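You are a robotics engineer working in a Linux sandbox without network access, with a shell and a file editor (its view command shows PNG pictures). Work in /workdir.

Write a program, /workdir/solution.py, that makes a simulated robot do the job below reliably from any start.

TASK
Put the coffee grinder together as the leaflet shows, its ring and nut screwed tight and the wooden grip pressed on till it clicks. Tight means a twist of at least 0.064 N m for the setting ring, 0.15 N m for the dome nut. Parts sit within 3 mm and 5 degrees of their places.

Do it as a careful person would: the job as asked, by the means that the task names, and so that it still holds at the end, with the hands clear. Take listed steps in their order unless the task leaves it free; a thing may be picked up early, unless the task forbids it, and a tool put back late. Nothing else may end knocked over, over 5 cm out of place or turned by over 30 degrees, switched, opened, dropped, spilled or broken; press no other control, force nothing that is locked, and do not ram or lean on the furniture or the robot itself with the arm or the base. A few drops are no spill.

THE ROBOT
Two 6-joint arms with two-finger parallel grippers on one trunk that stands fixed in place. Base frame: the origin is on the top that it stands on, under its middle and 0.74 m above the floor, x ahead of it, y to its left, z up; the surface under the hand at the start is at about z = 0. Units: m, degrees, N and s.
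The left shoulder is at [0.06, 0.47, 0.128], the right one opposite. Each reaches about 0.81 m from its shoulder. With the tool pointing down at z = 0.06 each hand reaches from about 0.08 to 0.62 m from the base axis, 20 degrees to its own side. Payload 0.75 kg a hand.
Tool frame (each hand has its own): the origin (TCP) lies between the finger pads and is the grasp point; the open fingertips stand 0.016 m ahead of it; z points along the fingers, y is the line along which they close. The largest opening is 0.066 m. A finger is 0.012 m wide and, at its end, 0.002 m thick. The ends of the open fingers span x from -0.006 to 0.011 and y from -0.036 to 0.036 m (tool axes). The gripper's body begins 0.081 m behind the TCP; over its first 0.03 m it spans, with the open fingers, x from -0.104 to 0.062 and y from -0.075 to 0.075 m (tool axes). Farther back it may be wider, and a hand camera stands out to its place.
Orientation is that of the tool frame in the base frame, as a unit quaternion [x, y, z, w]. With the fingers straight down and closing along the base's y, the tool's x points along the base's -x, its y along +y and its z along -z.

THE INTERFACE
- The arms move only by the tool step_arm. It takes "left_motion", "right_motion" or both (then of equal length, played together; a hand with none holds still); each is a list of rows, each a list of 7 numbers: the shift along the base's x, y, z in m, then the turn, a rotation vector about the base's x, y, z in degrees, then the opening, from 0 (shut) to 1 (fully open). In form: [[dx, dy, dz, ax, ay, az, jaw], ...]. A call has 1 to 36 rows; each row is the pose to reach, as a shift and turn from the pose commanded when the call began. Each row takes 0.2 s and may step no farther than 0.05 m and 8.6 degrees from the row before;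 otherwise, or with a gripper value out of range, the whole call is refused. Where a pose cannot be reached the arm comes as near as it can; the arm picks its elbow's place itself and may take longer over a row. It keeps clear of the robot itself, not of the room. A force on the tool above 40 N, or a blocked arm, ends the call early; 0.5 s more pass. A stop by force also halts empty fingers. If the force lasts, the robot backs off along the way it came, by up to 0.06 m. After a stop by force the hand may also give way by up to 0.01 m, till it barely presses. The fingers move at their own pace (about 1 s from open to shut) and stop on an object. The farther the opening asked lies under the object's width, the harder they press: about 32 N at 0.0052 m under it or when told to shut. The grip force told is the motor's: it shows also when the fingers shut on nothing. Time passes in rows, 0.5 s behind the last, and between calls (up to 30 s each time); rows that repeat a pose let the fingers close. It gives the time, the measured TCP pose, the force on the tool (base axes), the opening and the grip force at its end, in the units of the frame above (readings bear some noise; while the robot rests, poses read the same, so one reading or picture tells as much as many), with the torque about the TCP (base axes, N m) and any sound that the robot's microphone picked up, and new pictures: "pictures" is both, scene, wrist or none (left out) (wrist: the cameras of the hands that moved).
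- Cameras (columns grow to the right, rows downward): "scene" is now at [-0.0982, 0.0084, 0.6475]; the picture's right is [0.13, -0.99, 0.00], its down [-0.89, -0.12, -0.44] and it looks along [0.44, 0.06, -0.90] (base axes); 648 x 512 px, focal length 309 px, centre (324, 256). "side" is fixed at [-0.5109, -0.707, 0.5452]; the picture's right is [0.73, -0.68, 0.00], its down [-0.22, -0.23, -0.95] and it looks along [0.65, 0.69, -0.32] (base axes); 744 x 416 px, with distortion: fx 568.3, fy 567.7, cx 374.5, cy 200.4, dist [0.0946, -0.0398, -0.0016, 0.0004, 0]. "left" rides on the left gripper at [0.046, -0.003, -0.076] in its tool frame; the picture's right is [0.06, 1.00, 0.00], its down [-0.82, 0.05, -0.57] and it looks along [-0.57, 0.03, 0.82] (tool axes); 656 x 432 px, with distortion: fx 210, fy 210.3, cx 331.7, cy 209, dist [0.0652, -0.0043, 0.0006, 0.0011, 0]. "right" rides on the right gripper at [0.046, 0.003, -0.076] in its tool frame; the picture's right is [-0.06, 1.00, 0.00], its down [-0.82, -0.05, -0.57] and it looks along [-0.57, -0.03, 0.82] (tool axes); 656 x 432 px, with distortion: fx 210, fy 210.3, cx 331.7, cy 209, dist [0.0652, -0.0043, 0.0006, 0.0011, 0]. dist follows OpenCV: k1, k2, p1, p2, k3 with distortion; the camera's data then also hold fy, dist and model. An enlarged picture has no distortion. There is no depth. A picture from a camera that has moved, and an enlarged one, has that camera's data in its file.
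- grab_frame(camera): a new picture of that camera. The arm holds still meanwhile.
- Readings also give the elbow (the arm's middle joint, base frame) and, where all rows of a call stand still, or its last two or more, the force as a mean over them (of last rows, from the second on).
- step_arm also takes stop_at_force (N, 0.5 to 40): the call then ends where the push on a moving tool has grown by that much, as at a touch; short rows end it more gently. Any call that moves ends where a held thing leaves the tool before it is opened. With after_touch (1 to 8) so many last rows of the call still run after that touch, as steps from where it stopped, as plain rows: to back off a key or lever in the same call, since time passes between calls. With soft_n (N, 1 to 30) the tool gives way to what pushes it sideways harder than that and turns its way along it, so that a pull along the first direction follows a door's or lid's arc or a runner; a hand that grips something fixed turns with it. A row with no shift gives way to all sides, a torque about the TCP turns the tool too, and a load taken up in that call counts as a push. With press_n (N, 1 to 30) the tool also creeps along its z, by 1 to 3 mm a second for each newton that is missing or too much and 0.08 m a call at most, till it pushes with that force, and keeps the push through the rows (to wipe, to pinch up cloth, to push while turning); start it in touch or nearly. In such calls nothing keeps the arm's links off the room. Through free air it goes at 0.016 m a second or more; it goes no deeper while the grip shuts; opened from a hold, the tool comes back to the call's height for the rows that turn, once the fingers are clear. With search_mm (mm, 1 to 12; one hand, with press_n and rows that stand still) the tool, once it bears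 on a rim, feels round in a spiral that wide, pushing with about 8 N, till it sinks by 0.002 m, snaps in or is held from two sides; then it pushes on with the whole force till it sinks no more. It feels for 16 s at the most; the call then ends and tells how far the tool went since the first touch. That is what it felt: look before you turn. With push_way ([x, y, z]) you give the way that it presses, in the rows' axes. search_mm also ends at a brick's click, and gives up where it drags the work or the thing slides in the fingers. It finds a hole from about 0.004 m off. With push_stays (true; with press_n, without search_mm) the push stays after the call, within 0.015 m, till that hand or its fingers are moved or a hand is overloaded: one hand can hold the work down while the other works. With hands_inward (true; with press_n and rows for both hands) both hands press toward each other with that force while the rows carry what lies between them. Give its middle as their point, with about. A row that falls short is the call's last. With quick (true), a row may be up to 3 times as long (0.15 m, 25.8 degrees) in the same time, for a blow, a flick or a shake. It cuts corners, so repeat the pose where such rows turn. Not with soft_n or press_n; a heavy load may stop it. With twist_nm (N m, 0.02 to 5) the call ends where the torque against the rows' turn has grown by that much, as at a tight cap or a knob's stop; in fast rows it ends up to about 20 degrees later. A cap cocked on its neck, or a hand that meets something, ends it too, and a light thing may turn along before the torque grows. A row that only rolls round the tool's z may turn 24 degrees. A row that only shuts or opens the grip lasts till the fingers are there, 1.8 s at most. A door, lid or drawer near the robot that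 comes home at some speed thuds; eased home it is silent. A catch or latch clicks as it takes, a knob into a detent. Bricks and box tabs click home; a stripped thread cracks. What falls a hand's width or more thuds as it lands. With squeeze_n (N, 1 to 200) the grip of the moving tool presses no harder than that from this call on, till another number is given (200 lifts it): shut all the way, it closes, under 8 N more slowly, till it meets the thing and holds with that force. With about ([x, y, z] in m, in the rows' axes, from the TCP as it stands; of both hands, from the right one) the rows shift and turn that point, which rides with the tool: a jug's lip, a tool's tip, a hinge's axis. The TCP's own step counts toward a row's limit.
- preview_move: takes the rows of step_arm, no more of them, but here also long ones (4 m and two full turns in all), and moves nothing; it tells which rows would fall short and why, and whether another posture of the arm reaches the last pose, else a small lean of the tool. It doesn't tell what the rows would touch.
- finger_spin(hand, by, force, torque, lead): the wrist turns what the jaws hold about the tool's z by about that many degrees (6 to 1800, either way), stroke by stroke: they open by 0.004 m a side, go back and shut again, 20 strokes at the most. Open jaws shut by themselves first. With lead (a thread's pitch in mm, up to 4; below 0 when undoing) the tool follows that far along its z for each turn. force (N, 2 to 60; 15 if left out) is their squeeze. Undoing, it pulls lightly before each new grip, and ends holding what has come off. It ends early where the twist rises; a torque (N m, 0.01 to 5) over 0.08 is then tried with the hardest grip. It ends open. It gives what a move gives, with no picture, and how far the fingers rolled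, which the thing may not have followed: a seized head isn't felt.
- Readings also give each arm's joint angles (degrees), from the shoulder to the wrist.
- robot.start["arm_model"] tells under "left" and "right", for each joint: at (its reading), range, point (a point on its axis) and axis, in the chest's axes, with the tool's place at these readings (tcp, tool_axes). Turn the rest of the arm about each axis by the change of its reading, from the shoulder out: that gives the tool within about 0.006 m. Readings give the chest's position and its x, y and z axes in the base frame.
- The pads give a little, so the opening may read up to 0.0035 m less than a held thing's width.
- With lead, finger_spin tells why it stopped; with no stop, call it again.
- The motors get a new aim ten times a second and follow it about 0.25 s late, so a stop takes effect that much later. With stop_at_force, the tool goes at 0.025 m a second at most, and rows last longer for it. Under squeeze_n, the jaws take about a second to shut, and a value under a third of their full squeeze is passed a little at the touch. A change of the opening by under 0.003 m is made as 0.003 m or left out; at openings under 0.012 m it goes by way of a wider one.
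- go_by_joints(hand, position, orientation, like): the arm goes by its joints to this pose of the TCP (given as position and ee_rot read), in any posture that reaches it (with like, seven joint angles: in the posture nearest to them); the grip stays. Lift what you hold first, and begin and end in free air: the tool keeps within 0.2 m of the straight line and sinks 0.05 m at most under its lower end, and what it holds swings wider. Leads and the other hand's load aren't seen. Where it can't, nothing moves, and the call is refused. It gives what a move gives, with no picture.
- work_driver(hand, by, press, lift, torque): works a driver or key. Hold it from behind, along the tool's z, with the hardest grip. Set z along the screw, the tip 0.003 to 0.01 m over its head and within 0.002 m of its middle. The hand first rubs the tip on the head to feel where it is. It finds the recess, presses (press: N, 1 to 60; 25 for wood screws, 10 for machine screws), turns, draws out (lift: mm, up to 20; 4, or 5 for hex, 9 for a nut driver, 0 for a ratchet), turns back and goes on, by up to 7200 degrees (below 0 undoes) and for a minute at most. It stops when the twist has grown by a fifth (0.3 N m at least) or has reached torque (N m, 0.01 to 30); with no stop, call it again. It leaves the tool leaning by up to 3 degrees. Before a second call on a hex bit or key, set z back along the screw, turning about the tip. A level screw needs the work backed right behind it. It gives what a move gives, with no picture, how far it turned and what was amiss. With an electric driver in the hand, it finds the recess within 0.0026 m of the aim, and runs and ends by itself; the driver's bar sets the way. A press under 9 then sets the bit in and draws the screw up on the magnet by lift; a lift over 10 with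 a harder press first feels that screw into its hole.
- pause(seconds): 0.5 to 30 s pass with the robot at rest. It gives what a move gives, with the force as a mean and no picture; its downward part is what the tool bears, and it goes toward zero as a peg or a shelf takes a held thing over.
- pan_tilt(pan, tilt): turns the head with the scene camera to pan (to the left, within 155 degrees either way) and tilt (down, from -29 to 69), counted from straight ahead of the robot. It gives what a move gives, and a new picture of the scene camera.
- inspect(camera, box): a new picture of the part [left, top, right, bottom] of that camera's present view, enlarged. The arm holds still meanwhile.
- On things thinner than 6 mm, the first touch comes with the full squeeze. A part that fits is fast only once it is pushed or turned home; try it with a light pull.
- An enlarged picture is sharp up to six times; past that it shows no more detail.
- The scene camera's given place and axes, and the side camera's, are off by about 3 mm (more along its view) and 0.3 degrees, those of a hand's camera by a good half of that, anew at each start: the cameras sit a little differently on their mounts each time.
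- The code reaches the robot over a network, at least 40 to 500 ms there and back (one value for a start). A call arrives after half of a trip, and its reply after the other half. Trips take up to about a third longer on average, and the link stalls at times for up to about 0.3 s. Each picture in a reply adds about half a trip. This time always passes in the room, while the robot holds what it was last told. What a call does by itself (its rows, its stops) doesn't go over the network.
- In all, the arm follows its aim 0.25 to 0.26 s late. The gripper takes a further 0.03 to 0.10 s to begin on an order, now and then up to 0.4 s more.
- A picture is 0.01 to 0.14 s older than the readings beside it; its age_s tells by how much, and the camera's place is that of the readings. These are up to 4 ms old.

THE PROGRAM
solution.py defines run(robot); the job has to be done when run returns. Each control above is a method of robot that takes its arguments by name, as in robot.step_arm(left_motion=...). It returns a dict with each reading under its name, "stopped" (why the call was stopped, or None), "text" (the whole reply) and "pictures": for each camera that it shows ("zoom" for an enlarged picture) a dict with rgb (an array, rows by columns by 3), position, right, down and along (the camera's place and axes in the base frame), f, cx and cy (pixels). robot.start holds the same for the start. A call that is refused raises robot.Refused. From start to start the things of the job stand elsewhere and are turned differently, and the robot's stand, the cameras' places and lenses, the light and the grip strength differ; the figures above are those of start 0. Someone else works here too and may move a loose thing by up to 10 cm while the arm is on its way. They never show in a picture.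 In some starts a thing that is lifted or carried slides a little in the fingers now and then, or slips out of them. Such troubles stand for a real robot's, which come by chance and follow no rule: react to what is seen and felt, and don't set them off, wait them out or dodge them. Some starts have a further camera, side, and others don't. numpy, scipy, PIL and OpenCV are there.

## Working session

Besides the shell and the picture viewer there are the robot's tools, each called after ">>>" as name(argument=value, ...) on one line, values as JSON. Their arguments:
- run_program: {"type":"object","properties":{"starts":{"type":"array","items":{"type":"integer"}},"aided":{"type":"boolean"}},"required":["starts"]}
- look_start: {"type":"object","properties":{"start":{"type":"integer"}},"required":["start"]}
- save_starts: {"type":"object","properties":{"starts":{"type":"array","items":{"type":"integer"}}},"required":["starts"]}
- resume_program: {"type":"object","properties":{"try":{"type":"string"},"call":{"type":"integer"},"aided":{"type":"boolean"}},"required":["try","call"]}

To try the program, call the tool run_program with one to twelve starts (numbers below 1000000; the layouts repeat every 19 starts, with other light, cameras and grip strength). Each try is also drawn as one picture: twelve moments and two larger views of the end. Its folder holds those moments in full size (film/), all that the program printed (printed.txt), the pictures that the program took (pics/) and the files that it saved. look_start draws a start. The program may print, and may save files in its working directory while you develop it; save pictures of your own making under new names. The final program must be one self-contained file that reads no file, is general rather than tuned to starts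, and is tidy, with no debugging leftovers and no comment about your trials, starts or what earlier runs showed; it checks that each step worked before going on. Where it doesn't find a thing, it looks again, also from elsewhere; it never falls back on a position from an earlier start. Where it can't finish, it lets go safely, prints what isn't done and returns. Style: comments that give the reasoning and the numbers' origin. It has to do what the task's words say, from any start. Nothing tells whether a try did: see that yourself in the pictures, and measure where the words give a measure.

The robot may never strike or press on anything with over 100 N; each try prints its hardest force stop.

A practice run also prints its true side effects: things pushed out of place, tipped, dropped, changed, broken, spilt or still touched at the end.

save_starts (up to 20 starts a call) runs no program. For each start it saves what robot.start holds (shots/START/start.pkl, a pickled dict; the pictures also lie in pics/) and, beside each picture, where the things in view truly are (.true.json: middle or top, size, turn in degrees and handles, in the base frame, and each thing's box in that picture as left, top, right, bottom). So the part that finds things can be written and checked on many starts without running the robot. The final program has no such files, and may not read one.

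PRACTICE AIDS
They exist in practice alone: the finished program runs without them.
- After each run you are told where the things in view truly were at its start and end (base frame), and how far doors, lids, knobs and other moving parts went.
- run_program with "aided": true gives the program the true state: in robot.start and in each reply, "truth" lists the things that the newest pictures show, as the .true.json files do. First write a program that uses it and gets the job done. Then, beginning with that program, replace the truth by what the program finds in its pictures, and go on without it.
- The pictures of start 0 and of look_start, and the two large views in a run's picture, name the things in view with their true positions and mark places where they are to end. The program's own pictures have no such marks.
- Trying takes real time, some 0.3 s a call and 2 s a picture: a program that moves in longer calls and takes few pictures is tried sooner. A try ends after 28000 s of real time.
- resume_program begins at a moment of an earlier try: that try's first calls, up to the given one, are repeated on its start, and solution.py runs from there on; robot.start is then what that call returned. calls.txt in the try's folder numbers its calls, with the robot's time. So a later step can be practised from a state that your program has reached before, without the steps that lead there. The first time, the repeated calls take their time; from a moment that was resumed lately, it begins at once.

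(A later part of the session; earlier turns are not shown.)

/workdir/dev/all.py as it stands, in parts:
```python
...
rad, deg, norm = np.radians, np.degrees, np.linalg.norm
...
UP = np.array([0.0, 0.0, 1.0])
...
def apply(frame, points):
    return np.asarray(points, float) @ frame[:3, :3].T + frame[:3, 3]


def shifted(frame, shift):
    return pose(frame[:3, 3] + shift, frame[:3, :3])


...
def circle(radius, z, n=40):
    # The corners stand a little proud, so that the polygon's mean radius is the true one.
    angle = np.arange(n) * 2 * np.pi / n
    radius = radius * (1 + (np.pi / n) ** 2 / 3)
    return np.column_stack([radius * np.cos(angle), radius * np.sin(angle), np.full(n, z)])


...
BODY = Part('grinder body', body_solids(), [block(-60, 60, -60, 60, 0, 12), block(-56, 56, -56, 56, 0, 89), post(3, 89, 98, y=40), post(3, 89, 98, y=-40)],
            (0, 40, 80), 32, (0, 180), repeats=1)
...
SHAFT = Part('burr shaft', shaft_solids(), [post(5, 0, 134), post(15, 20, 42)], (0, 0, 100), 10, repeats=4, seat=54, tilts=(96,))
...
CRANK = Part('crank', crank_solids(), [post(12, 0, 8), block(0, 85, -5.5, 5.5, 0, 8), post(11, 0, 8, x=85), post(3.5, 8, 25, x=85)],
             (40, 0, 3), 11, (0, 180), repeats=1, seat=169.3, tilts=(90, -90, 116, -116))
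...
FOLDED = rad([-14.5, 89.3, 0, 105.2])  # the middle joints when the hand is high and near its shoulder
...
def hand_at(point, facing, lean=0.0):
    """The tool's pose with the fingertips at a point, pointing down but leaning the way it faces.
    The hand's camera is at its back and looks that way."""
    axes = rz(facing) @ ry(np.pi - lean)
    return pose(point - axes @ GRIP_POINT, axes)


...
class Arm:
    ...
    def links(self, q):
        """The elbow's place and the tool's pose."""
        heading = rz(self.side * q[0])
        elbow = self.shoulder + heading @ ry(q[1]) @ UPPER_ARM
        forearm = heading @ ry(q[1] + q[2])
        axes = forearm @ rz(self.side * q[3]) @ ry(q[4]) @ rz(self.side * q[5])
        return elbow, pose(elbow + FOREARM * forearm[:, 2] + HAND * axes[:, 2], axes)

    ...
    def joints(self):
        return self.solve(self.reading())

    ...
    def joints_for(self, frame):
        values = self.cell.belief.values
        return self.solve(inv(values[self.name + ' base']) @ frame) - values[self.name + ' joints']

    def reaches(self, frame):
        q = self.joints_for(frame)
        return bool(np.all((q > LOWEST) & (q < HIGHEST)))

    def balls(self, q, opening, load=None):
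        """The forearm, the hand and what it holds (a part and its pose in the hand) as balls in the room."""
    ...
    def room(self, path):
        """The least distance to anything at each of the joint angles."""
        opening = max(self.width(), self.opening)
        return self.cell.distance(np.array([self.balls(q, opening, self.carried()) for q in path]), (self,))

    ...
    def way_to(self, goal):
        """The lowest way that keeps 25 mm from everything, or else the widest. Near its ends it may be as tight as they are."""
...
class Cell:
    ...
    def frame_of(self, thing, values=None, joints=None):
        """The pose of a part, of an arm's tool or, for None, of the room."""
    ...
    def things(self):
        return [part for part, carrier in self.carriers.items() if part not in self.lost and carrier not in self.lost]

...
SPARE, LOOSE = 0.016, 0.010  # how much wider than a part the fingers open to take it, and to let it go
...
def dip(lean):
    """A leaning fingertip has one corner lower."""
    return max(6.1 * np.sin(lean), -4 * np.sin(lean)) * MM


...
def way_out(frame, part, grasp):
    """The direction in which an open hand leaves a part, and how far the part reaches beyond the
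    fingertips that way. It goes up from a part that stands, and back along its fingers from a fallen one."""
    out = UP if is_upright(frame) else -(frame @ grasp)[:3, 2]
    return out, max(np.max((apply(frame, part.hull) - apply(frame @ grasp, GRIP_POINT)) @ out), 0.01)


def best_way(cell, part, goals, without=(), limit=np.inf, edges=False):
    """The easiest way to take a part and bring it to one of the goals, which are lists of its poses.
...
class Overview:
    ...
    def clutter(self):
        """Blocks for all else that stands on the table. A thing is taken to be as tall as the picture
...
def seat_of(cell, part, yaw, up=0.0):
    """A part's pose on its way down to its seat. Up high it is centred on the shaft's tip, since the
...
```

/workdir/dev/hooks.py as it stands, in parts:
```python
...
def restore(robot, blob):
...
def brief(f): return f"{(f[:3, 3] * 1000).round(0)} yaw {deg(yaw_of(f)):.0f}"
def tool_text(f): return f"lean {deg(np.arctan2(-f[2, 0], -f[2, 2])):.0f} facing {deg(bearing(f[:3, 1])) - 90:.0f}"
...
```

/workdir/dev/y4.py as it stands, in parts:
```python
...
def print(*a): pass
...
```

```bash
cd /workdir/dev; cat src/78_room.py; cat src/30_parts.py
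```

```text
# ---------------------------------------------------------------------------------------------
# The work place. Both hands have to reach the grinder, and the drawer needs a free run.
# ---------------------------------------------------------------------------------------------

def drawer_at(cell, out, up=0.0):
    """The drawer's pose when it stands out by so much. Shut, its front lies on the body's wall."""
    return cell.frame_of(BODY) @ pose((0, -0.0184 - out, DRAWER.seat + up))


def drawer_run(cell):
    return {'in': [drawer_at(cell, 0.047), drawer_at(cell, 0.12, -0.008), drawer_at(cell, 0.12, 0.03)]}


def slide(start, end, count):
    step = gap(start, end)
    return [nudged(start, step * share) for share in np.linspace(0, 1, count)]


def in_the_way(things, start, end, margin):
    """The things that the body would sweep between two poses, that would stand in the drawer's run,
    or that would be too near the grinder to be taken later."""
    owners, rods = things
    sweep = []
    for frame in slide(start, end, 10):
        flat = np.abs((rods[:, :2] - frame[:2, 3]) @ frame[:2, :2]) - 0.06
        sweep.append(norm(np.maximum(flat, 0), axis=1) + np.minimum(flat.max(axis=1), 0) - rods[:, 3])
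    swept = np.min(sweep, axis=0) < np.minimum(0.012, sweep[0] - MM)
    flat = (rods[:, :2] - end[:2, 3]) @ end[:2, :2]
    run = norm(np.maximum(np.abs(flat - (0, -0.12)) - (0.042, 0.062), 0), axis=1) - rods[:, 3] < margin
    near = norm(flat, axis=1) - rods[:, 3] < KEEP_OUT + margin + 0.015 * (owners == CRANK)  # the hand lies across the crank
    return (set(owners[swept]) | set(owners[run & (rods[:, 2] > 0.009)]) - {DRAWER}
            | set(owners[near]) - {DRAWER, BURR, BOARD, None})


def best_drag(cell, end, without):
    """The cost, the arm and the grasp on the body's rim for sliding it to a pose."""
    path, options = slide(cell.frame_of(BODY), end, 7), [(np.inf, None, None)]
    for arm, side, facing, lean in itertools.product(cell.arms, (1, -1), BODY.facings, rad([0, 15, -15])):
        grasp = hand_at(BODY.hold * (1, side, 1), facing, lean)
        frames = [each @ grasp for each in path]
        if all(arm.reaches(each) for each in frames) and np.abs(np.diff([arm.joints_for(each) for each in frames], axis=0)).max() < 1:
            frames += [shifted(frames[0], UP * 0.05), shifted(frames[-1], UP * 0.04)]
            options.append((burden(cell, arm, frames, BODY.width + SPARE, (BODY, *without)) + abs(lean) * 3, arm, grasp))
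    return min(options, key=lambda option: option[0])


def work_places(cell):
    """Poses for the body, each with a rough cost and the parts that would have to make way, the cheapest first."""
    start, things = cell.frame_of(BODY), footprints(cell)
    del things[BODY]
    things = np.concatenate([[thing] * len(rods) for thing, rods in things.items()]), np.concatenate(list(things.values()))
    ends = [pose((x, y, start[2, 3]), rz(yaw_of(start) + turn)) for x in np.arange(0.215, 0.36, 0.02)
            for y in np.arange(-0.11, 0.2, 0.02) for turn in rad(np.arange(-160, 181, 20))]
    options = []
    for end in [start] + ends:
        margin = 0 if end is start else 0.006  # a drag ends a little off
        near, far = sorted(norm((end[:3, 3] - arm.shoulder)[:2]) + margin for arm in cell.arms)
        if near < 0.505 and far < 0.7 and end[0, 3] > 0.195:  # the nearer hand has to stand upright over the nut
            blockers = in_the_way(things, start, end, margin)
            if not blockers & {None, BOARD, SHAFT, WASHER}:
                step = gap(start, end)
                cost = 1.5 * (end is not start) + norm(step[:3]) / 0.15 + abs(step[5]) / 2 + 2 * len(blockers)
                options.append((cost + max(near - 0.48, 0) / 0.03 + max(far - 0.58, 0) / 0.03, end, blockers))
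    return sorted(options, key=lambda option: option[0])


def plan_work_place(cell):
    """The pose for the body that makes the least work. Gives it, the parts that have to make way,
    and the arm and grasp to drag the body (no arm if it may stay)."""
    start, least, best, tried = cell.frame_of(BODY), np.inf, None, 0
    too_far = {arm: norm((cell.frame_of(DRAWER)[:3, 3] - arm.shoulder)[:2]) > 0.62 for arm in cell.arms}  # it would have to change hands
    for cost, end, blockers in work_places(cell):
        if cost + 0.7 >= least or (best and tried > 25):
            break
        with cell.supposing(BODY, end):
            run = drawer_run(cell)['in']
            cost += min(lean / 2 + burden(cell, arm, [each @ grasp for each in run], WIDEST, (DRAWER, *blockers)) + 2 * too_far[arm]
                        for (lean, _, grasp), arm in itertools.product(grasps(DRAWER), cell.arms) if lean < 2)
        drag = (0, None, None) if np.allclose(end, start) or cost >= least else best_drag(cell, end, blockers)
        if cost + drag[0] < least:
            tried += 1
            with cell.supposing(BODY, end):
                cost += drag[0] + 2 * (DRAWER not in blockers and not best_way(cell, DRAWER, drawer_run(cell), blockers))
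                if cost < least and best_way(cell, SHAFT, {yaw: [end @ pose(UP * up, rz(yaw)) for up in (0.054, 0.12)] for yaw in SHAFT.yaws}, blockers):
                    least, best = cost, (end, blockers, *drag[1:])
    if not best:
        raise Trouble('there is no room for the work')
    return best


def drag_body(cell, arm, grasp, end):
    """Slides the body by its rim, since it is too heavy to lift. It may turn in the fingers, so it
    is looked at after each leg."""
    close_on(cell, arm, BODY, grasp, grasp)
    step = gap(cell.frame_of(BODY), end)
    for frame in slide(cell.frame_of(BODY), end, int(max(norm(step[:3]) / 0.06, abs(step[5]) / rad(40))) + 2)[1:]:
        arm.line(frame @ inv(cell.belief.values[BODY]), speed=0.05, free=False)
        if not see_load(cell, arm) or norm(gap(cell.frame_of(BODY), frame) * [1, 1, 1, 0, 0, 0.06]) > 0.025:
            break
    else:
        # Friction holds it back by some millimetres, so the last aim lies as far beyond.
        lag = gap(cell.frame_of(BODY), end) * [1, 1, 0, 0, 0, 1]
        arm.line(nudged(end, lag) @ inv(cell.belief.values[BODY]), speed=0.05, free=False)
    arm.line(arm.tool(), free=False)
    let_go(cell, arm, None, BODY.height + 0.035)
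    frame = cell.frame_of(BODY)
    cell.note(BODY, pose(frame[:3, 3] * [1, 1, 0], rz(yaw_of(frame))), spread([4, 4, 0.3], [0.1, 0.1, 4]))
    if not cell.look(arm, BODY, least=0.6):
        cell.lose(BODY)
        raise Trouble('the body is not where it was slid to')


def make_room(cell):
    for _ in range(12):
        end, blockers, arm, grasp = plan_work_place(cell)
        if blockers:
            part = min(blockers, key=PARTS.index)
            with cell.supposing(BODY, end):
                goals = drawer_run(cell) if part is DRAWER else {yaw: [end @ pose(UP * up, rz(yaw)) for up in (part.seat, 0.2)] for yaw in part.yaws}
            move_aside(cell, part, goals, [end @ pose((0, -0.1, 0))] + slide(cell.frame_of(BODY), end, 6))
        elif arm:
            drag_body(cell, arm, grasp, end)
        else:
            return
    raise Trouble('the body does not come to its work place')
# ---------------------------------------------------------------------------------------------
# The parts. Sizes (mm) are measured from pictures; each part's origin is the middle of its foot.
# ---------------------------------------------------------------------------------------------

def body_solids():
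    notch = np.arcsin(5 / 24)
    angles = np.r_[np.linspace(notch, np.pi / 4, 5), np.linspace(np.pi / 4, 3 * np.pi / 4, 13)[1:-1],
                   np.linspace(3 * np.pi / 4, np.pi - notch, 5)]
    half = np.r_[[(31, -5), (31, 5)], 24 * np.column_stack([np.cos(angles), np.sin(angles)])]
    pocket = np.r_[half, -half]
    edge = onto_square(pocket, 56)
    top = np.array([level(onto_square(pocket, 40), 75), level(edge, 75), level(edge, 88.8), level(pocket, 88.8),
                    level(pocket, 75), level(pocket * 0, 75)])
    rounded = np.array([(rz(k * np.pi / 2) @ ((57, 57, 0) + rz(angle) @ (3, 0, 0)))[:2] for k in range(4) for angle in rad([0, 30, 60, 90])])
    plate = np.array([level(rounded * half / 60, z) for half, z in
                      ((0, 0), (57, 0), (58.5, 0.4), (59.6, 1.5), (60, 3), (60, 9), (59.6, 10.5), (58.5, 11.6), (57, 12), (0, 12))])
    pin = [(0, 88.8), (3, 88.8), (3, 95), (1.7, 98), (0, 98)]
    return [plate, top, slab(-48, -28.1, -48, 48, 12, 47.8), slab(28.1, 48, -48, 48, 12, 47.8), slab(-29, 29, 40, 47.9, 11, 49),
            slab(-48, 48, -48, 48, 47.8, 74.5), slab(-25, 25, -48.3, -47, 53.5, 69), lathe([(12, 75), (12, 75.2), (6.2, 75.2), (6.2, 75)], n=24),
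            lathe(pin, (0, 40.1, 0), 12), lathe(pin, (0, -40.1, 0), 12)]


def drawer_solids():
    def wall(side, end):
        return np.array([(-26.85 + side, -29.6 + end), (26.85 - side, -29.6 + end), (26.85 - side, 56.6 - end), (-26.85 + side, 56.6 - end)])
    outer, inner = wall(0, 0), wall(3.3, 4.2)
    box = np.array([level(outer * 0, 0.4), level(outer, 0.4), level(outer, 33.8), level(inner, 33.8), level(inner, 3.2), level(inner * 0, 3.2)])
    knob = lathe([(0, 36.2), (3.8, 36.2), (3.8, 44.2), (8.6, 47.2), (8.6, 54.5), (5.6, 56.5), (0, 56.5)], (0, 0, 21.8), 20, rx(np.pi / 2))
    return [box, slab(-29.5, 29.5, -36.2, -29.6, 0, 40.4), knob]


def burr_solids():
    return [lathe([(16.9, 0), (22, 0), (23, 1), (23, 23), (22, 24), (16.9, 24), (16.9, 0)]),
            slab(22, 29.4, -3.7, 3.7, 0.2, 8.3), slab(-29.4, -22, -3.7, 3.7, 0.2, 8.3)]


def shaft_solids():
    return [lathe([(0, 0), (4.5, 0), (4.5, 20), (14.85, 20), (14.85, 21.5), (8.5, 42), (4.95, 42), (4.95, 114.3), (3.95, 115.3), (0, 115.3)], n=24),
            slab(-3.4, 3.4, -3.4, 3.4, 115.3, 124), lathe([(0, 124), (2.95, 124), (2.95, 133), (1.95, 134), (0, 134)], n=20)]


def hopper_solids():
    eyelet = [(3.6, 0), (8, 0), (8, 2.6), (3.6, 2.6), (3.6, 0)]
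    return [lathe([(24.1, 0), (28, 0), (28, 11), (37, 21.4), (46.9, 44), (46.9, 46), (45.1, 46), (35, 21.4), (24, 11), (24.1, 10), (24.1, 0)], n=48),
            lathe([(5.4, 32), (10.8, 32), (10.8, 52), (7.1, 52), (7.1, 60), (5.4, 60), (5.4, 32)], n=28),
            slab(9, 43.4, -4.8, 4.8, 38.6, 44.8), slab(-43.4, -9, -4.8, 4.8, 38.6, 44.8),
            lathe(eyelet, (0, 40, 0), 20), lathe(eyelet, (0, -40, 0), 20), slab(-5, 5, 26, 35, 0, 2.6), slab(-5, 5, -35, -26, 0, 2.6)]


def tube(inner, outer, height):
    return lathe([(inner, 0), (outer, 0), (outer, height), (inner, height), (inner, 0)], n=32)


def crank_solids():
    hub = circle(12, 0, 32)[:, :2]
    hole = onto_square(hub, 3.9)
    return [np.array([level(hole, 0), level(hub, 0), level(hub, 8), level(hole, 8), level(hole, 0)]), slab(10, 76, -5.5, 5.5, 0.3, 7.8),
            lathe([(0, 0), (10.8, 0), (10.8, 7.9), (0, 7.9)], (85, 0, 0), 32),
            lathe([(0, 7.9), (3.4, 7.9), (3.4, 23.3), (2.4, 24.8), (0, 24.8)], (85, 0, 0), 16)]


def board_solids():
    return [slab(-54.8, 54.8, -109.7, 109.7, 0, 8), lathe([(0, 8), (14.7, 8), (14.7, 28), (0, 28)], (25, 80, 0), 24),
            lathe([(0, 8), (4.3, 8), (4.3, 20), (0, 20)], (-30, 80, 0), 16), slab(10, 40, -7, 1, 8, 16), slab(10, 40, -84, -76, 8, 16)]


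ALL_ROUND = np.arange(0, 360, 15)
Hold = collections.namedtuple('Hold', 'point width facings')


def post(radius, z0, z1, x=0, y=0):
    """Obstacles are upright blocks with rounded corners: middle, half size and the corners' radius."""
    return np.array([x, y, (z0 + z1) / 2, radius, radius, (z1 - z0) / 2, radius]) * MM


def block(x0, x1, y0, y1, z0, z1):
    return np.array([(x0 + x1) / 2, (y0 + y1) / 2, (z0 + z1) / 2, (x1 - x0) / 2, (y1 - y0) / 2, (z1 - z0) / 2, 0]) * MM


class Part:
    """A thing's look and bulk, and how it is held: the point that comes between the fingertips, its
    width there, and the ways that the hand may face (degrees from the part's x; any, if none are given).
    Its seat is the height of its foot over the body's when it has been put on. After a fall it may rest at
    one of its tilts, which follow from its shape. Foot is how it is held upside down, and edges are
    holds off its middle, for when a hand has no room for the usual one."""

    def __init__(self, name, solids, blocks, hold=(0, 0, 0), width=0, facings=ALL_ROUND, repeats=0, seat=0, tilts=(), foot=None, edges=()):
        self.name, self.shape, self.blocks = name, Shape(*solids), np.array(blocks)
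        self.holds = [Hold(np.array(each[0]) * MM, each[1] * MM, rad(each[2])) for each in ((hold, width, facings), foot or (hold, width, facings), *edges)]
        (self.hold, self.width, self.facings), self.foot, *self.edges = self.holds
        self.seat = seat * MM
        self.repeats = repeats  # how often it looks the same in one turn; 0 for a round part
        self.yaws = np.linspace(0, 2 * np.pi, repeats or 24, endpoint=False)
        corners = np.unique(np.round(self.shape.corners / (4 * MM)), axis=0, return_index=True)[1]
        self.hull = self.shape.corners[corners[::1 + len(corners) // 120]]
        self.height = self.shape.size[2]
        self.tilts = rad([0, *tilts])
        self.stances = [(rx if self.shape.size[0] > self.shape.size[1] + MM else ry)(tilt) for tilt in self.tilts]

    def width_at(self, grasp):
        return min(self.holds, key=lambda hold: norm(hold.point - apply(grasp, GRIP_POINT))).width

    def __repr__(self):
        return self.name


BODY = Part('grinder body', body_solids(), [block(-60, 60, -60, 60, 0, 12), block(-56, 56, -56, 56, 0, 89), post(3, 89, 98, y=40), post(3, 89, 98, y=-40)],
            (0, 40, 80), 32, (0, 180), repeats=1)
DRAWER = Part('grounds drawer', drawer_solids(), [block(-27, 27, -30, 57, 0, 34), block(-30, 30, -36, -30, 0, 41), block(-9, 9, -57, -36, 13, 31)],
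              (0, -2, 28), 53.7, (90, -90), repeats=1, seat=12, edges=[((x, -30.8, 28.5), 10.8, (0, 180)) for x in (-15, 15)])
BURR = Part('ring burr', burr_solids(), [post(23, 0, 24), block(-29.5, 29.5, -4, 4, 0, 8.5)], (0, 0, 17.5), 46,
            np.r_[-60:61:15, 120:241:15], repeats=2, seat=75, tilts=(90, 180), foot=((0, 0, 14), 46, (60, -60, 120, -120)))
SHAFT = Part('burr shaft', shaft_solids(), [post(5, 0, 134), post(15, 20, 42)], (0, 0, 100), 10, repeats=4, seat=54, tilts=(96,))
SPRING = Part('spring', [tube(6.4, 7.8, 23.5)], [post(8, 0, 24)], (0, 0, 12), 16, seat=98, tilts=(90,))
HOPPER = Part('copper hopper', hopper_solids(), [post(47, 0, 46), post(11, 32, 52), post(7, 52, 60)], (0, 0, 40), 21.6, (0, 180),
              repeats=2, seat=88.8, tilts=(67, 161), foot=((0, 0, 4.5), 56, (45, -45, 135, -135)))
RING = Part('setting ring', [lathe([(7.5, 0), (15.5, 0), (15.5, 10.2), (12.9, 10.2), (12.9, 13), (5.95, 13), (5.95, 10.5), (7.5, 10), (7.5, 0)], n=32)],
            [post(15.5, 0, 10), post(13, 10, 13)], (0, 0, 3.5), 31, seat=143.5, tilts=(90, 180), foot=((0, 0, 5), 31, ALL_ROUND))
WASHER = Part('star washer', [tube(5.96, 11.3, 4)] + [slab(11, 14.1, -1.66, 1.66, 0, 4) @ rz(k * np.pi / 4).T for k in range(8)],
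              [post(14.2, 0, 4)], (0, 0, 0.5), 27, np.arange(8) * 45 + 22.5, repeats=8, seat=152.2)
SPACER = Part('spacer', [lathe([(6.3, 0), (8.95, 0), (8.95, 12.5), (8.55, 12.9), (6.3, 12.9), (5.5, 12.1), (5.5, 0.8), (6.3, 0)], n=32)],
              [post(9, 0, 13)], (0, 0, 4.5), 18, seat=156.2, tilts=(90,))
CRANK = Part('crank', crank_solids(), [post(12, 0, 8), block(0, 85, -5.5, 5.5, 0, 8), post(11, 0, 8, x=85), post(3.5, 8, 25, x=85)],
             (40, 0, 3), 11, (0, 180), repeats=1, seat=169.3, tilts=(90, -90, 116, -116))
NUT = Part('dome nut', [lathe([(0, 0), (12.75, 0), (12.75, 11.5), (10.9, 11.5), (9.6, 15.9), (5, 18), (0, 19)], n=32)],
           [post(13, 0, 19)], (0, 0, 4), 25.5, seat=183.7, tilts=(90, 125, 155, 175), foot=((0, 0, 7), 25.5, ALL_ROUND))
GRIP = Part('wooden grip', [lathe([(0, 0), (8.95, 0), (8.2, 10.8), (12.8, 15.8), (14.9, 18.9), (15.15, 27.1), (14.4, 28.8), (8, 35), (0, 36)], n=32)],
            [post(9, 0, 12), post(15.5, 12, 36)], (0, 0, 20), 30.2, seat=177.3, tilts=(73, 88, 135, 177), foot=((0, 0, 25), 30.2, ALL_ROUND))
BOARD = Part('parts board', board_solids(), [block(-55, 55, -110, 110, 0, 8), post(15, 8, 29, 25, 80), post(4.5, 8, 24, -30, 80), post(8, 8, 18, -30, 20),
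                                             post(4.5, 8, 28, -30, 20), block(10, 40, -7, 1, 8, 16), block(10, 40, -84, -76, 8, 16)], repeats=1)
PARTS = [BODY, DRAWER, BURR, SHAFT, SPRING, HOPPER, RING, WASHER, SPACER, CRANK, NUT, GRIP]


def finger_section(z, opening):
    """A finger's cross section (mm, tool frame). It is a wedge, and its inner face falls back behind the tip."""
    back = 16 - z
    inner, outer = opening / MM / 2 + 0.1 * back, opening / MM / 2 + min(0.62 + 0.48 * back, 34)
    x0, x1 = -1.5 - 0.36 * back, 8.6 + 0.19 * back + 0.5 * max(back - 60, 0)
    return np.array([(x0, inner, z), (x1, inner, z), (x1, outer, z), (x0, outer, z)])


@functools.cache
def fingers(opening, length=90):
    sections = [finger_section(16 - back, opening) for back in sorted({length, min(length, 60), 0}, reverse=True)]
    solid = np.array(sections + [np.tile(sections[-1].mean(axis=0), (4, 1))])
    return Shape(solid, (solid * [1, -1, 1])[:, ::-1])
```

```bash
cd /workdir/dev; cat hooks.py; cat y1.py; cat build.py; cat dry.py; cat ed.py; cat lq.sh; ls /workdir/runs/031_start98 | head -50
```

```text
# ---- development hooks ----
import pickle, time, os, base64, zlib, traceback
np.set_printoptions(precision=2, suppress=True, linewidth=200)
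DEV = dict(n=0, log=[], truth={}, calls=0, cell=None, t0=time.time())
def log(*a):
    c = DEV['cell']
    DEV['log'].append(f"[{DEV['calls']}|{c.readings['t'] if c else 0:.0f}] " + ' '.join(str(x) for x in a))
    with open('log.txt', 'a') as f: f.write(DEV['log'][-1] + '\n')
_call = Cell.call
def call(self, name, **k):
    DEV['cell'] = self
    r = _call(self, name, **k); DEV['calls'] += 1
    for t in r.get('truth') or []: DEV['truth'][t['name']] = dict(t, at=DEV['calls'])
    extra = [l for l in r['text'].split('\n') if not l.startswith(('t:', 'left_', 'right_', 'chest', 'head pan', 'left joints allow', 'right joints allow', 'truth')) and 'times; it has' not in l and 'stops so far' not in l and l.strip()]
    if name in ('grab_frame', 'pan_tilt'): extra = []
    if extra or r.get('stopped'): log('  >>', name, r.get('stopped'), ' | '.join(l for l in extra if l != r.get('stopped'))[:400])
    return r
Cell.call = call
def overlay(self, tag=''):
    arm, pic, part, frame, expected, others, score, surprise, aside = self.last_fit
    im = pic.rgb.copy()
    for fr, col in ((expected, (255, 255, 0)), (frame, (255, 0, 255))):
        o = Outline(pic, part.shape, fr, others, step=5 if col[1] else 3, most=3000)
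        if len(o.points):
            for u, v in np.round(o.project(fr)[1]).astype(int): im[v, u] = col
    DEV['n'] += 1; name = f"f{DEV['calls']:04d}_{DEV['n'] % 10}_{arm.name[0] if arm else 's'}_{part.name.split()[-1]}.jpg"
    cv2.imwrite(name, im[..., ::-1], [1, 92])
    with open('fits.pkl', 'ab') as f: pickle.dump(dict(name=name, part=part.name, jpg=cv2.imencode('.jpg', pic.rgb, [1, 96])[1].tobytes(), f=pic.f, centre=pic.centre, frame=frame, score=score, held=bool(arm) and self.carriers.get(part) is arm, width=arm.width() if arm else 0,
        others=[(next((p.name for p in PARTS + [BOARD] if p.shape is sh), 'fingers'), fr) for sh, fr in others]), f)
    g = gap(expected, frame)
    log(f"  fit {arm.name if arm else 'scene'} {part.name} {score:.2f} chi {surprise:.0f} sd {aside * 1000:.1f} d {(g[:3] * 1000).round(1)} {deg(g[3:]).round(1)} {name}")
_fit = Cell.fit
def fit(self, *a, **k):
    s = _fit(self, *a, **k)
    if k.get('least', 0) < 9 or s[0] > 0.62: overlay(self)
    return s
Cell.fit = fit
_lm = Cell.learn_mount
def learn_mount(self, arm): _lm(self, arm); overlay(self)
Cell.learn_mount = learn_mount
def true_frame(part):
    t = DEV['truth'][part.name]; T = pose(t['centre'], rz(rad(t['yaw'])))
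    T[:3, 3] -= T[:3, :3] @ (part.shape.middle * [1, 1, 0]); T[2, 3] = t['foot_top_z'][0]
    return T
def tell(cell, *parts):
    for p in parts:
        f = cell.frame_of(p); t = DEV['truth'].get(p.name)
        s = f"{p.name}: believed {(f[:3, 3] * 1000).round(1)} yaw {deg(yaw_of(f)):.1f} lean {deg(lean_of(f)):.1f}"
        if t: s += f" | true({t['at']}) {(true_frame(p)[:3, 3] * 1000).round(1)} yaw {t['yaw']} tilt {t['tilt']} top {t['foot_top_z'][1]}"
        log(s)
def snap(cell, name, arm=None, part=None, margin=0.01):
    pic = cell.picture(arm) if part is None else cell.picture(arm, apply(cell.frame_of(part), part.hull), margin)
    if pic is not None: cv2.imwrite(f"s{DEV['calls']:04d}_{name}.jpg", pic.rgb[..., ::-1], [1, 92])
THINGS = lambda: {p.name: p for p in PARTS + [BOARD]}
class Pk(pickle.Pickler):
    def persistent_id(self, o):
        if isinstance(o, Part) and o.name in THINGS(): return o.name
        if o is DEV['cell'].robot: return 'robot'
        if isinstance(o, type) and o.__name__ in globals() and globals()[o.__name__] is o and o.__module__ == Cell.__module__: return 'class ' + o.__name__
def checkpoint(cell, name, extra=None):
    keep = cell.readings; cell.readings = {k: v for k, v in keep.items() if k not in ('pictures', 'arm_model')}; cell.last_fit = None
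    with open(f'ck_{name}.pkl', 'wb') as f: Pk(f).dump((cell, DEV['calls'], DEV['truth'], extra))
    cell.readings = keep; log('checkpoint', name, 'real', round(time.time() - DEV['t0']))
def restore(robot, blob):
    import io
    class Un(pickle.Unpickler):
        def persistent_load(self, i): return robot if i == 'robot' else globals()[i[6:]] if i.startswith('class ') else THINGS()[i]
    cell, DEV['calls'], DEV['truth'], extra = Un(io.BytesIO(zlib.decompress(base64.b64decode(blob)))).load()
    DEV['cell'] = cell
    if not hasattr(cell, 'upset'):
        cell.upset = {}
        for a in cell.arms: a.calibrated = True
    return cell, extra
def check_found(cell):
    DEV['quiet'] = 0
    for p in cell.things():
        t = DEV['truth'].get(p.name)
        if t and cell.carriers[p] is None:
            f, F = cell.frame_of(p), true_frame(p); dy = deg(wrap(yaw_of(f) - yaw_of(F), 2 * np.pi / p.repeats)) if p.repeats else 0
            if norm((f - F)[:2, 3]) > 0.012 or abs(dy) > 6 or t['tilt'] > 3: tell(cell, p)
def traced(name, after=None, before=None):
    f = globals()[name]
    def g(*a, **k):
        log('--', name, *[x for x in a if isinstance(x, (Part, Arm))])
        if before: before(*a, **k)
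        try: r = f(*a, **k)
        except Trouble as t:
            if not hasattr(t, 'told'): t.told = 1; log('TROUBLE', t)
            raise
        if after: after(r, *a, **k)
        return r
    globals()[name] = g
def brief(f): return f"{(f[:3, 3] * 1000).round(0)} yaw {deg(yaw_of(f)):.0f}"
def tool_text(f): return f"lean {deg(np.arctan2(-f[2, 0], -f[2, 2])):.0f} facing {deg(bearing(f[:3, 1])) - 90:.0f}"
traced('close_on', before=lambda cell, arm, part, grasp, held: log('   grasp', tool_text(cell.frame_of(part) @ grasp)), after=lambda r, cell, arm, part, grasp, held: tell(cell, part))
traced('look_closely', before=lambda cell, place: log('   place', (place * 1000).round(0), cell.lost)); traced('accept', before=lambda cell, arm, g: log('   accept', g.part, round(g.share, 2), round(g.evidence), 'tilt', round(deg(lean_of(g.frame)))), after=lambda r, cell, arm, g: tell(cell, g.part)); traced('turn_up'); traced('calibrate'); traced('move_aside'); traced('set_down'); traced('back_off'); traced('put_down'); traced('tell_front', after=lambda r, cell: tell(cell, BODY)); traced('spin'); traced('survey', after=lambda r, cell: check_found(cell), before=lambda cell: DEV.update(quiet=1)); traced('shut_drawer'); traced('screw_down')
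traced('drag_body', after=lambda r, cell, *a: tell(cell, BODY))
traced('plan_work_place', after=lambda r, cell: log('   plan', brief(cell.frame_of(BODY)), '->', brief(r[0]), r[1], r[2]))
traced('lower', after=lambda r, cell, arm, *a, **k: log('   lowered to', round(r * 1000, 1)))
traced('put_on', after=lambda r, cell, part, *a, **k: tell(cell, part))
traced('see_crank', after=lambda r, cell, arm: tell(cell, CRANK))
traced('wind', after=lambda r, arm, tight: log('   tight' if r else '   not tight', round(deg(arm.roll()))))
_turn = Arm.turn
def turn(self, angle, **k):
    r = _turn(self, angle, **k); log(f"  turn {deg(angle):.0f} -> {deg(self.roll()):.1f} lag {deg(self.side * (self.solve(self.command)[5] - self.joints()[5])):.2f} T {self.twist():.2f} F {self.cell.readings[self.name + '_contact_force']} at {(apply(self.tool(), (0, 0, 0.0145)) * 1000).round(1)} w {self.width() * 1000:.1f} {self.cell.readings[self.name + '_grip_force']}")
    return r
Arm.turn = turn
def dev_main(robot, last=None):
    if BLOB: cell, done = restore(robot, BLOB)
    else:
        cell, done = Cell(robot), 0; DEV['cell'] = cell
        for t in robot.start.get('truth') or []: DEV['truth'][t['name']] = dict(t, at=0)
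        for arm in cell.arms: cell.learn_mount(arm)
    for k, (name, step, part) in enumerate([('survey', survey, None), ('prepare', lambda cell: None, None)] + STEPS):
        if k < done: continue
        log('=====', name); attempt(cell, step, part)
        if k == 1: calib(cell)
        if k > 1: tell(cell, *cell.mounted()[-1:])
        checkpoint(cell, '%02d' % (k + 1), k + 1)
        if name == last: break
    return cell
def calib(cell):
    for a in cell.arms:
        v = cell.belief.values; sd = np.sqrt(np.diag(cell.belief.expect(lambda x: a.tool(None, x))[1]))
        log(a.name, 'dq', deg(v[a.name + ' joints']), 'base', v[a.name + ' base'][:3, 3] * 1000, 'cam', gap(a.mount, v[a.name + ' camera'])[:3] * 1000, 'sd', sd[:3] * 1000, deg(sd[3:]), 'trim', deg(a.trim).ravel())
_follow = Arm.follow
def follow(self, path, *a, **k):
    r = _follow(self, path, *a, **k); g = gap(self.links(path[-1])[1], self.reading())
    log(f"  move {self.name[0]} n={len(path)} at {(apply(self.tool(), GRIP_POINT) * 1000).round(1)} miss {(g[:3] * 1000).round(1)} {deg(g[3:]).round(1)} F {self.cell.readings[self.name + '_contact_force']} w {self.width() * 1000:.1f}")
    return r
Arm.follow = follow
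def guarded(main):
    def run(robot):
        try: main(robot)
        except Exception as e: log(traceback.format_exc()[-1200:]); print('FAILED', repr(e)[:150])
        print('calls', DEV['calls'], 'real', round(time.time() - DEV['t0']))
    return run
_step_call = Cell.call
def call(self, name, **k):
    if name == 'step_arm' and DEV.get('drop') and any(a.load for a in self.arms):
        key = next(x for x in k if x.endswith('_motion')); rows = k[key]; arm = next(a for a in self.arms if a.name == key[:-7])
        if arm.load and len(rows) > 8:
            n = min(DEV.pop('drop'), len(rows) - 6); rows += [list(rows[-1]) for _ in range(6)]
            for r in rows[n:n + 3]: r[6] = min(1, (arm.width() + 0.008) / WIDEST)
            log('DROP', arm.load, 'at row', n, ((arm.command[:3, 3] + rows[n + 1][:3]) * 1000).round())
    return _step_call(self, name, **k)
Cell.call = call
def true_tilt(part):
    t = DEV['truth'].get(part.name); return f"{t['tilt']:.0f}@{(np.array(t['centre']) * 1000).round().astype(int).tolist()}" if t else '?'
run = guarded(dev_main)
import sys,glob,base64,zlib
# build.py [experiment.py] [checkpoint.pkl]   |  build.py final
src='\n\n'.join(open(f).read().strip('\n')+'\n' for f in sorted(glob.glob('/workdir/dev/src/*.py')))
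if sys.argv[1]!='final':
    src+='\n\n'+open('/workdir/dev/hooks.py').read()
    if len(sys.argv)>2: src+='\nBLOB = %r\n'%base64.b64encode(zlib.compress(open(sys.argv[2],'rb').read()))
    else: src+='\nBLOB = None\n'
    src+='\n'+open(sys.argv[1]).read()
compile(src,'solution.py','exec'); open('/workdir/solution.py','w').write(src); print(src.count('\n'),'lines')
# kinematic dry run of the plan on the true layouts:  dry.py k...
import sys, glob, pickle, time
src = '\n\n'.join(open(f).read() for f in sorted(glob.glob('/workdir/dev/src/*.py')))
exec(compile(src, 'all.py', 'exec')); open('all.py', 'w').write(src)
from lay import T
np.set_printoptions(precision=1, suppress=True, linewidth=200)
class Robot:
    class Refused(Exception): pass
LOG = []
def log(*a): LOG.append(' '.join(str(x) for x in a))
def setq(arm, q):
    f = arm.links(q)[1]; r = arm.cell.readings
    r[arm.name + '_position'] = f[:3, 3]; r[arm.name + '_ee_rot'] = Rotation.from_matrix(f[:3, :3]).as_quat(); arm.command = f
W = {}
def follow(self, path, free=True, **k):
    q = path[-1]; cell = self.cell
    if self.load and self.load not in (BODY, DRAWER):
        f = self.tool(q) @ cell.belief.values[self.load]
        floor = self.load.seat if norm((f - cell.frame_of(BODY))[:2, 3]) < (0.01 if self.load is not GRIP else 0.09) else 0
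        if f[2, 3] < floor: q = self.joints_for(shifted(self.tool(q), UP * (floor - f[2, 3])))
    if free and len(path) > 3 and sys._getframe(1).f_code.co_name == 'travel':
        r = self.room(path).min()
        if r < 0.004: log(f'[tight {r * 1000:.0f} {sys._getframe(2).f_code.co_name}]')
    setq(self, q); W['rows'] = W.get('rows', 0) + len(path) + 5
    if self.opening > 0: cell.readings[self.name + '_grip_width'] = self.opening
    return True
def grip(self, opening, squeeze=200):
    self.opening = opening = min(opening, WIDEST); f = sys._getframe(1).f_locals
    if 'pinch' in f: self.cell.snaps = 1
    self.cell.readings[self.name + '_grip_width'] = opening or (f['width'] if 'width' in f else f['part'].width if 'part' in f else 0.021)
Arm.follow, Arm.grip, Arm.resume = follow, grip, lambda self: None
Arm.send = lambda self, frames, **k: setq(self, self.solve(frames[-1])) or True
Cell.look = lambda *a, **k: True
tell_front = lambda cell: None
def see_crank(cell, arm): cell.belief.put(CRANK, pose(UP * CRANK.seat, rz(yaw_of(cell.belief.values[CRANK]))), spread(1, 1))
def wind(arm, tight):
    cell = arm.cell; p = NUT if NUT in cell.mounted() else RING; cell.belief.values[p][2, 3] -= 0.002
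    return True
def traced(name, text):
    f = globals()[name]
    def g(*a, **k):
        t = time.time(); r = f(*a, **k); log(text(r, *a, **k)) ; return r
    globals()[name] = g
def brief(f): return f"({f[0, 3]:.2f},{f[1, 3]:.2f},{deg(yaw_of(f)):.0f})"
_c = close_on
def close_on(cell, arm, part, grasp, held):
    w = cell.frame_of(part) @ grasp; log(f"{part.name.split()[-1]}:{arm.name[0]}{deg(np.arctan2(-w[2, 0], -w[2, 2])):.0f}".replace('-0', '0') + '/' * (not np.allclose(grasp, held))); _c(cell, arm, part, grasp, held)
traced('set_down', lambda r, cell, arm, f: 'ASIDE' + brief(f) + ('' if is_upright(f) else f't{deg(lean_of(f)):.0f}'))
traced('drag_body', lambda r, cell, arm, g, f: 'DRAG' + brief(f))
traced('spin', lambda r, cell, arm, part, *a: 'SPIN' + part.name.split()[-1])
traced('best_pinch', lambda r, cell, f: '-' if r[0] == np.inf else f'p{r[1].name[0]}{r[0]:.1f}')
def true_frame(part, t):
    F = pose(t['centre'], rz(rad(t['yaw']))); F[:3, 3] -= F[:3, :3] @ (part.shape.middle * [1, 1, 0]); F[2, 3] = t['foot_top_z'][0] if not (part is CRANK and t['tilt']) else 0.008
    return F
def make(k):
    robot = Robot(); robot.start = pickle.load(open(f'/workdir/shots/{k}/start.pkl', 'rb')); cell = Cell(robot)
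    names = {p.name: p for p in PARTS + [BOARD]}; d = {**T[k], **EXTRA.get(k, {})}
    for n, t in d.items():
        if n in names: cell.note(names[n], true_frame(names[n], t), spread(0.1, 0.1))
    if BOARD not in cell.carriers: cell.note(BOARD, cell.frame_of(SHAFT) @ pose((-0.025, -0.08, -0.008)), spread(0.1, 0.1))
    cell.clutter = np.array([np.r_[t['centre'], np.abs(rz(rad(t['yaw']))) @ t['size'] / 2 + 0.01, 0] for n, t in d.items() if n not in names and 'size' in t]).reshape(-1, 7)
    return cell
EXTRA = {}
if __name__ == '__main__':
  for k in map(int, sys.argv[1:]):
    LOG.clear(); W.clear(); t0 = time.time(); cell = make(k); log(brief(cell.frame_of(BODY)))
    try:
        make_way(cell)
        for name, step, part in STEPS: step(cell)
    except Trouble as t: log('TROUBLE', t)
    print(k, ' '.join(LOG), f"| {W['rows'] * 0.2:.0f}s cpu {time.time() - t0:.0f}", flush=True)
def sub(f, a, b, n=1):
    f = f if '.' in f else f + '.py'
    p = '/workdir/dev/' + ('src/' + f if f[0].isdigit() else f); s = open(p).read(); assert s.count(a) >= 1, (f, a); open(p, 'w').write(s.replace(a, b) if n == 0 else s.replace(a, b, n))
def cut(f, start, end, new):
    f = f if '.' in f else f + '.py'
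    p = '/workdir/dev/' + ('src/' + f if f[0].isdigit() else f); s = open(p).read(); i = s.index(start); j = s.index(end, i + 1) if end else len(s); open(p, 'w').write(s[:i] + new + s[j:])
#!/bin/bash
# lq.sh RUN 'from' [lines]  : brief log without moves
awk -v p="$2" 'index($0,p){f=1} f' /workdir/runs/$1/log.txt | grep -v "  move \|checkpoint\|-- back_off\|-- put_down\|-- survey\|-- look_closely\|-- accept\|fit scene .* 0\.[6-9].* chi [0-9] sd [0-2]" | cut -c1-${W:-150} | head -${3:-40}
calls.txt
ck_01.pkl
ck_02.pkl
ck_03.pkl
ck_04.pkl
ck_05.pkl
ck_06.pkl
ck_07.pkl
ck_08.pkl
ck_09.pkl
ck_10.pkl
ck_11.pkl
f0001_1_l_fingers.jpg
f0002_2_r_fingers.jpg
f0010_3_s_body.jpg
f0010_4_s_body.jpg
f0010_5_s_body.jpg
f0010_6_s_body.jpg
f0010_7_s_body.jpg
f0010_8_s_body.jpg
f0011_9_s_body.jpg
f0012_0_s_board.jpg
f0012_1_s_board.jpg
f0012_2_s_board.jpg
f0012_3_s_board.jpg
f0012_4_s_board.jpg
f0012_5_s_board.jpg
f0013_6_s_board.jpg
f0014_7_s_hopper.jpg
f0014_8_s_hopper.jpg
f0014_9_s_hopper.jpg
f0015_0_s_hopper.jpg
f0016_1_s_drawer.jpg
f0016_2_s_drawer.jpg
f0017_3_s_drawer.jpg
f0018_4_s_shaft.jpg
f0019_5_s_shaft.jpg
f0020_6_s_washer.jpg
f0021_7_s_washer.jpg
f0022_0_s_crank.jpg
f0022_8_s_crank.jpg
f0022_9_s_crank.jpg
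f0023_1_s_crank.jpg
f0024_2_s_burr.jpg
f0024_3_s_burr.jpg
f0024_4_s_burr.jpg
f0027_5_s_grip.jpg
f0027_6_s_grip.jpg
f0028_7_s_grip.jpg
f0030_8_s_nut.jpg
```

```bash
cd /workdir; grep -n "Trouble\|trouble" runs/031_start98/log.txt | head; tail -30 runs/031_start98/log.txt
```

```text
618:    raise Trouble(f'the {self} finds no free way')
619:<run_path>.Trouble: the right hand finds no free way
[473|829]  ~~~~~~~^^^^^^^^^^^^^^^^^^
  File "solution.py", line 2470, in attempt
    return None if part in cell.mounted() else step(cell)
                                               ~~~~^^^^^^
  File "solution.py", line 2167, in put_crank_on
    arm = put_on(cell, CRANK, SHAFT, yaws, floor=-1 * MM)
  File "solution.py", line 2580, in g
    try: r = f(*a, **k)
             ~^^^^^^^^^
  File "solution.py", line 2065, in put_on
    arm, yaw = fetch(cell, part, goals)
               ~~~~~^^^^^^^^^^^^^^^^^^^
  File "solution.py", line 1464, in fetch
    take(cell, way[0], part, way[1])
    ~~~~^^^^^^^^^^^^^^^^^^^^^^^^^^^^
  File "solution.py", line 1306, in take
    close_on(cell, arm, part, *grasp)
    ~~~~~~~~^^^^^^^^^^^^^^^^^^^^^^^^^
  File "solution.py", line 2580, in g
    try: r = f(*a, **k)
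             ~^^^^^^^^^
  File "solution.py", line 1267, in close_on
    arm.travel(aim(above + 0.03), width + SPARE)
    ~~~~~~~~~~^^^^^^^^^^^^^^^^^^^^^^^^^^^^^^^^^^
  File "solution.py", line 894, in travel
    path = self.way_to(self.joints_for(frame))
  File "solution.py", line 884, in way_to
    raise Trouble(f'the {self} finds no free way')
<run_path>.Trouble: the right hand finds no free way
```

```bash
cd /workdir/dev; cat > off.py <<'EOF'
# offline: load source + hooks, restore a checkpoint
import sys, glob, base64, zlib, os
src = '\n\n'.join(open(f).read() for f in sorted(glob.glob('/workdir/dev/src/*.py')))
exec(compile(src, 'all.py', 'exec')); open('/workdir/dev/all.py', 'w').write(src)
os.makedirs('/tmp/off', exist_ok=True); os.chdir('/tmp/off')
exec(open('/workdir/dev/hooks.py').read())
class Robot:
    class Refused(Exception): pass
def load(run, ck):
    return restore(Robot(), base64.b64encode(zlib.compress(open(f'/workdir/runs/{run}/ck_{ck}.pkl', 'rb').read())))[0]
EOF
cat > d7.py <<'EOF'
exec(open('/workdir/dev/off.py').read())
cell = load('031_start98', '11')
arm = cell.right
print(brief(cell.frame_of(CRANK)), brief(cell.frame_of(BODY)))
goals = {yaw: [seat_of(cell, CRANK, yaw, up) for up in (0, 0.03)] for yaw in SHAFT.yaws}
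a, (grasp, held), key = best_way(cell, CRANK, goals)
print(a, tool_text(cell.frame_of(CRANK) @ grasp))
out, above = way_out(cell.frame_of(CRANK), CRANK, grasp)
f = shifted(cell.frame_of(CRANK) @ grasp, out * (above + 0.03))
a.opening = CRANK.width + SPARE
g = a.joints_for(f); print(deg(g), deg(a.joints()), a.room([a.joints(), g]))
near = cell.clutter[norm(cell.clutter[:, :2] - f[:2, 3], axis=1) < 0.3]
import matplotlib
EOF
python3 d7.py; sed -n '/===== crank on/,$p' /workdir/runs/031_start98/log.txt | head -40
```

```text
[ 417. -206.    0.] yaw 4 [217. 108.   0.] yaw -169
right hand lean 45 facing 4
[ 44.21  13.29 118.   -63.57  28.81  95.74] [ 69.92  17.85  80.25  22.01  36.57 -25.44] [0.01 0.04]
[426|704] ===== crank on
[428|716]   move r n=37 at [ 219.9 -677.   302.6] miss [-0.3  0.5  3.2] [-0.6 -0.5 -0.3] F [0.3, -0.7, 0.7] w 25.8
[430|724]   move l n=28 at [227.7  85.2 198.2] miss [ 0.7 -1.3 -2. ] [ 0.2 -0.   0.1] F [1.1, -5.6, 1.3] w 66.1
[431|724]   fit left grinder body 0.96 chi 0 sd 0.3 d [-0.  -0.1 -0. ] [ 0. -0.  0.] f0431_5_l_body.jpg
[432|724]   fit left burr shaft 0.82 chi 2 sd 0.3 d [ 0.2 -0.1  0. ] [-0.1  1.4 -2.1] f0432_6_l_shaft.jpg
[432|724] -- put_on crank burr shaft
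[432|724] -- close_on right hand crank
[432|724]    grasp lean 30 facing -176
[434|733]   move l n=28 at [233.  672.6 299.7] miss [ 0.8 -1.  -0.2] [ 0.2 -0.2  0.1] F [-0.7, -0.3, -1.1] w 66.1
[434|733] TROUBLE the right hand finds no free way
[434|733] -- back_off
[434|733] -- survey
[436|748]   fit scene grinder body 0.82 chi 0 sd 1.0 d [-0.1 -0.   0. ] [0.  0.1 0.1] f0436_7_s_body.jpg
[437|748]   fit scene parts board 0.82 chi 3 sd 1.0 d [ 1.2  1.1 -0.6] [0.  0.2 0.4] f0437_8_s_board.jpg
[438|748]   fit scene crank 0.82 chi 0 sd 1.0 d [ 0.  -0.   0.1] [-0.  0.  0.] f0438_9_s_crank.jpg
[439|748]   fit scene wooden grip 0.88 chi 0 sd 0.9 d [-0.   0.  -0.2] [-0.  -0.6 -0.9] f0439_0_s_grip.jpg
[440|748]   fit scene dome nut 0.87 chi 0 sd 1.0 d [ 0.1  0.  -0. ] [-0.  -0.3 -0.5] f0440_1_s_nut.jpg
[441|748] -- put_down
[443|758]   move l n=28 at [226.3  87.7 198.2] miss [-0.6  0.9 -2. ] [0.3 0.2 0.1] F [0.2, -1.9, -0.5] w 66.1
[444|758]   fit left grinder body 0.93 chi 1 sd 0.3 d [ 0.  -0.2 -0.1] [-0.   0.  -0.1] f0444_2_l_body.jpg
[445|758]   fit left burr shaft 0.84 chi 2 sd 0.3 d [ 0.2 -0.1  0. ] [-0.1 -1.5  2.1] f0445_3_l_shaft.jpg
[445|758] -- put_on crank burr shaft
[445|758] -- close_on right hand crank
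[445|758]    grasp lean -30 facing 8
[447|768]   move l n=28 at [231.7 674.  301.7] miss [-0.7  0.5  1.8] [ 0.2 -0.2  0.1] F [1.8, 1.8, 1.7] w 66.1
[447|768] TROUBLE the right hand finds no free way
[447|768] -- back_off
[447|768] -- survey
[449|776]   fit scene grinder body 0.82 chi 0 sd 1.0 d [0.1 0.  0. ] [0. 0. 0.] f0449_4_s_body.jpg
[450|776]   fit scene parts board 0.81 chi 0 sd 1.0 d [0.  0.  0.1] [ 0. -0.  0.] f0450_5_s_board.jpg
[451|776]   fit scene crank 0.82 chi 0 sd 1.0 d [ 0.  -0.   0.1] [-0.  0.  0.] f0451_6_s_crank.jpg
[452|776]   fit scene wooden grip 0.88 chi 0 sd 0.9 d [-0.  -0.  -0.1] [-0.  -0.4 -0.6] f0452_7_s_grip.jpg
[453|776]   fit scene dome nut 0.87 chi 0 sd 1.0 d [-0. -0. -0.] [-0.   0.1  0.1] f0453_8_s_nut.jpg
[454|776] -- put_down
[456|786]   move l n=28 at [227.3  86.6 198.4] miss [ 0.2 -0.3 -1.7] [ 0.2 -0.   0.1] F [1.4, -3.1, 1.2] w 66.1
[457|786]   fit left grinder body 0.91 chi 1 sd 0.3 d [-0.1 -0.1 -0. ] [ 0.  0. -0.] f0457_9_l_body.jpg
[458|786]   fit left burr shaft 0.87 chi 1 sd 0.3 d [ 0.  -0.1 -0. ] [-0.1  0.8 -1.1] f0458_0_l_shaft.jpg
[458|786] -- put_on crank burr shaft
[458|786] -- close_on right hand crank
[458|786]    grasp lean 30 facing -176Traceback (most recent call last):
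  File "/workdir/dev/d7.py", line 13, in <module>
    import matplotlib
ModuleNotFoundError: No module named 'matplotlib'
```

```bash
cd /workdir/dev; cat > d7.py <<'EOF'
exec(open('/workdir/dev/off.py').read())
cell = load('031_start98', '11')
def setq(arm, q):
    f = arm.links(q)[1]; r = arm.cell.readings
    r[arm.name + '_position'] = f[:3, 3]; r[arm.name + '_ee_rot'] = Rotation.from_matrix(f[:3, :3]).as_quat(); arm.command = f
for a in cell.arms: setq(a, np.r_[rad(-50), FOLDED, 0])
a = cell.right
im = np.full((900, 1300, 3), 255, np.uint8)
def P(x, y): return (int(650 - y * 800), int(750 - x * 800))
for x, y, z, hx, hy, hz, r in sorted(cell.clutter.tolist(), key=lambda b: b[2]):
    c = int(255 - (z + hz) * 800); cv2.rectangle(im, P(x - hx, y - hy), P(x + hx, y + hy), (c, c, 255), -1)
for p in cell.things():
    for q in apply(cell.frame_of(p), p.hull): cv2.circle(im, P(*q[:2]), 1, (0, 128, 0), -1)
for lean, facing in ((30, 180), (-30, 0), (45, 0), (0, 0), (0, 180)):
    grasp = hand_at(CRANK.hold + UP * dip(rad(lean)), rad(facing), rad(lean))
    out, above = way_out(cell.frame_of(CRANK), CRANK, grasp)
    f = shifted(cell.frame_of(CRANK) @ grasp, out * (above + 0.03))
    a.opening = CRANK.width + SPARE
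    g = a.joints_for(f); print(lean, facing, deg(g), a.room([a.joints(), g]) * 1000, a.reaches(f))
    if lean == 30:
        for b in a.balls(g, a.opening): cv2.circle(im, P(*b[:2]), int(b[3] * 800), (255, 0, 0), 1)
    try: a.way_to(g); print('ok')
    except Trouble as t: print(t)
for b in a.balls(a.joints(), a.opening): cv2.circle(im, P(*b[:2]), int(b[3] * 800), (255, 100, 0), 1)
cv2.imwrite('/workdir/pics/a.png', im)
EOF
python3 d7.py
```

```text
30 180 [  26.91   50.76   44.76   18.21  110.16 -156.2 ] [16.67  2.61] True
the right hand finds no free way
-30 0 [ 26.73  52.22  42.44  18.2  111.03  23.82] [16.67  0.03] True
the right hand finds no free way
45 0 [ 44.21  13.29 118.   -63.57  28.81  95.74] [16.67 42.16] True
ok
0 0 [31.99 27.79 80.85  5.37 69.8  27.03] [16.67  1.74] True
ok
0 180 [  32.28   26.97   82.23    5.37   69.24 -152.67] [16.67  1.41] True
ok
```

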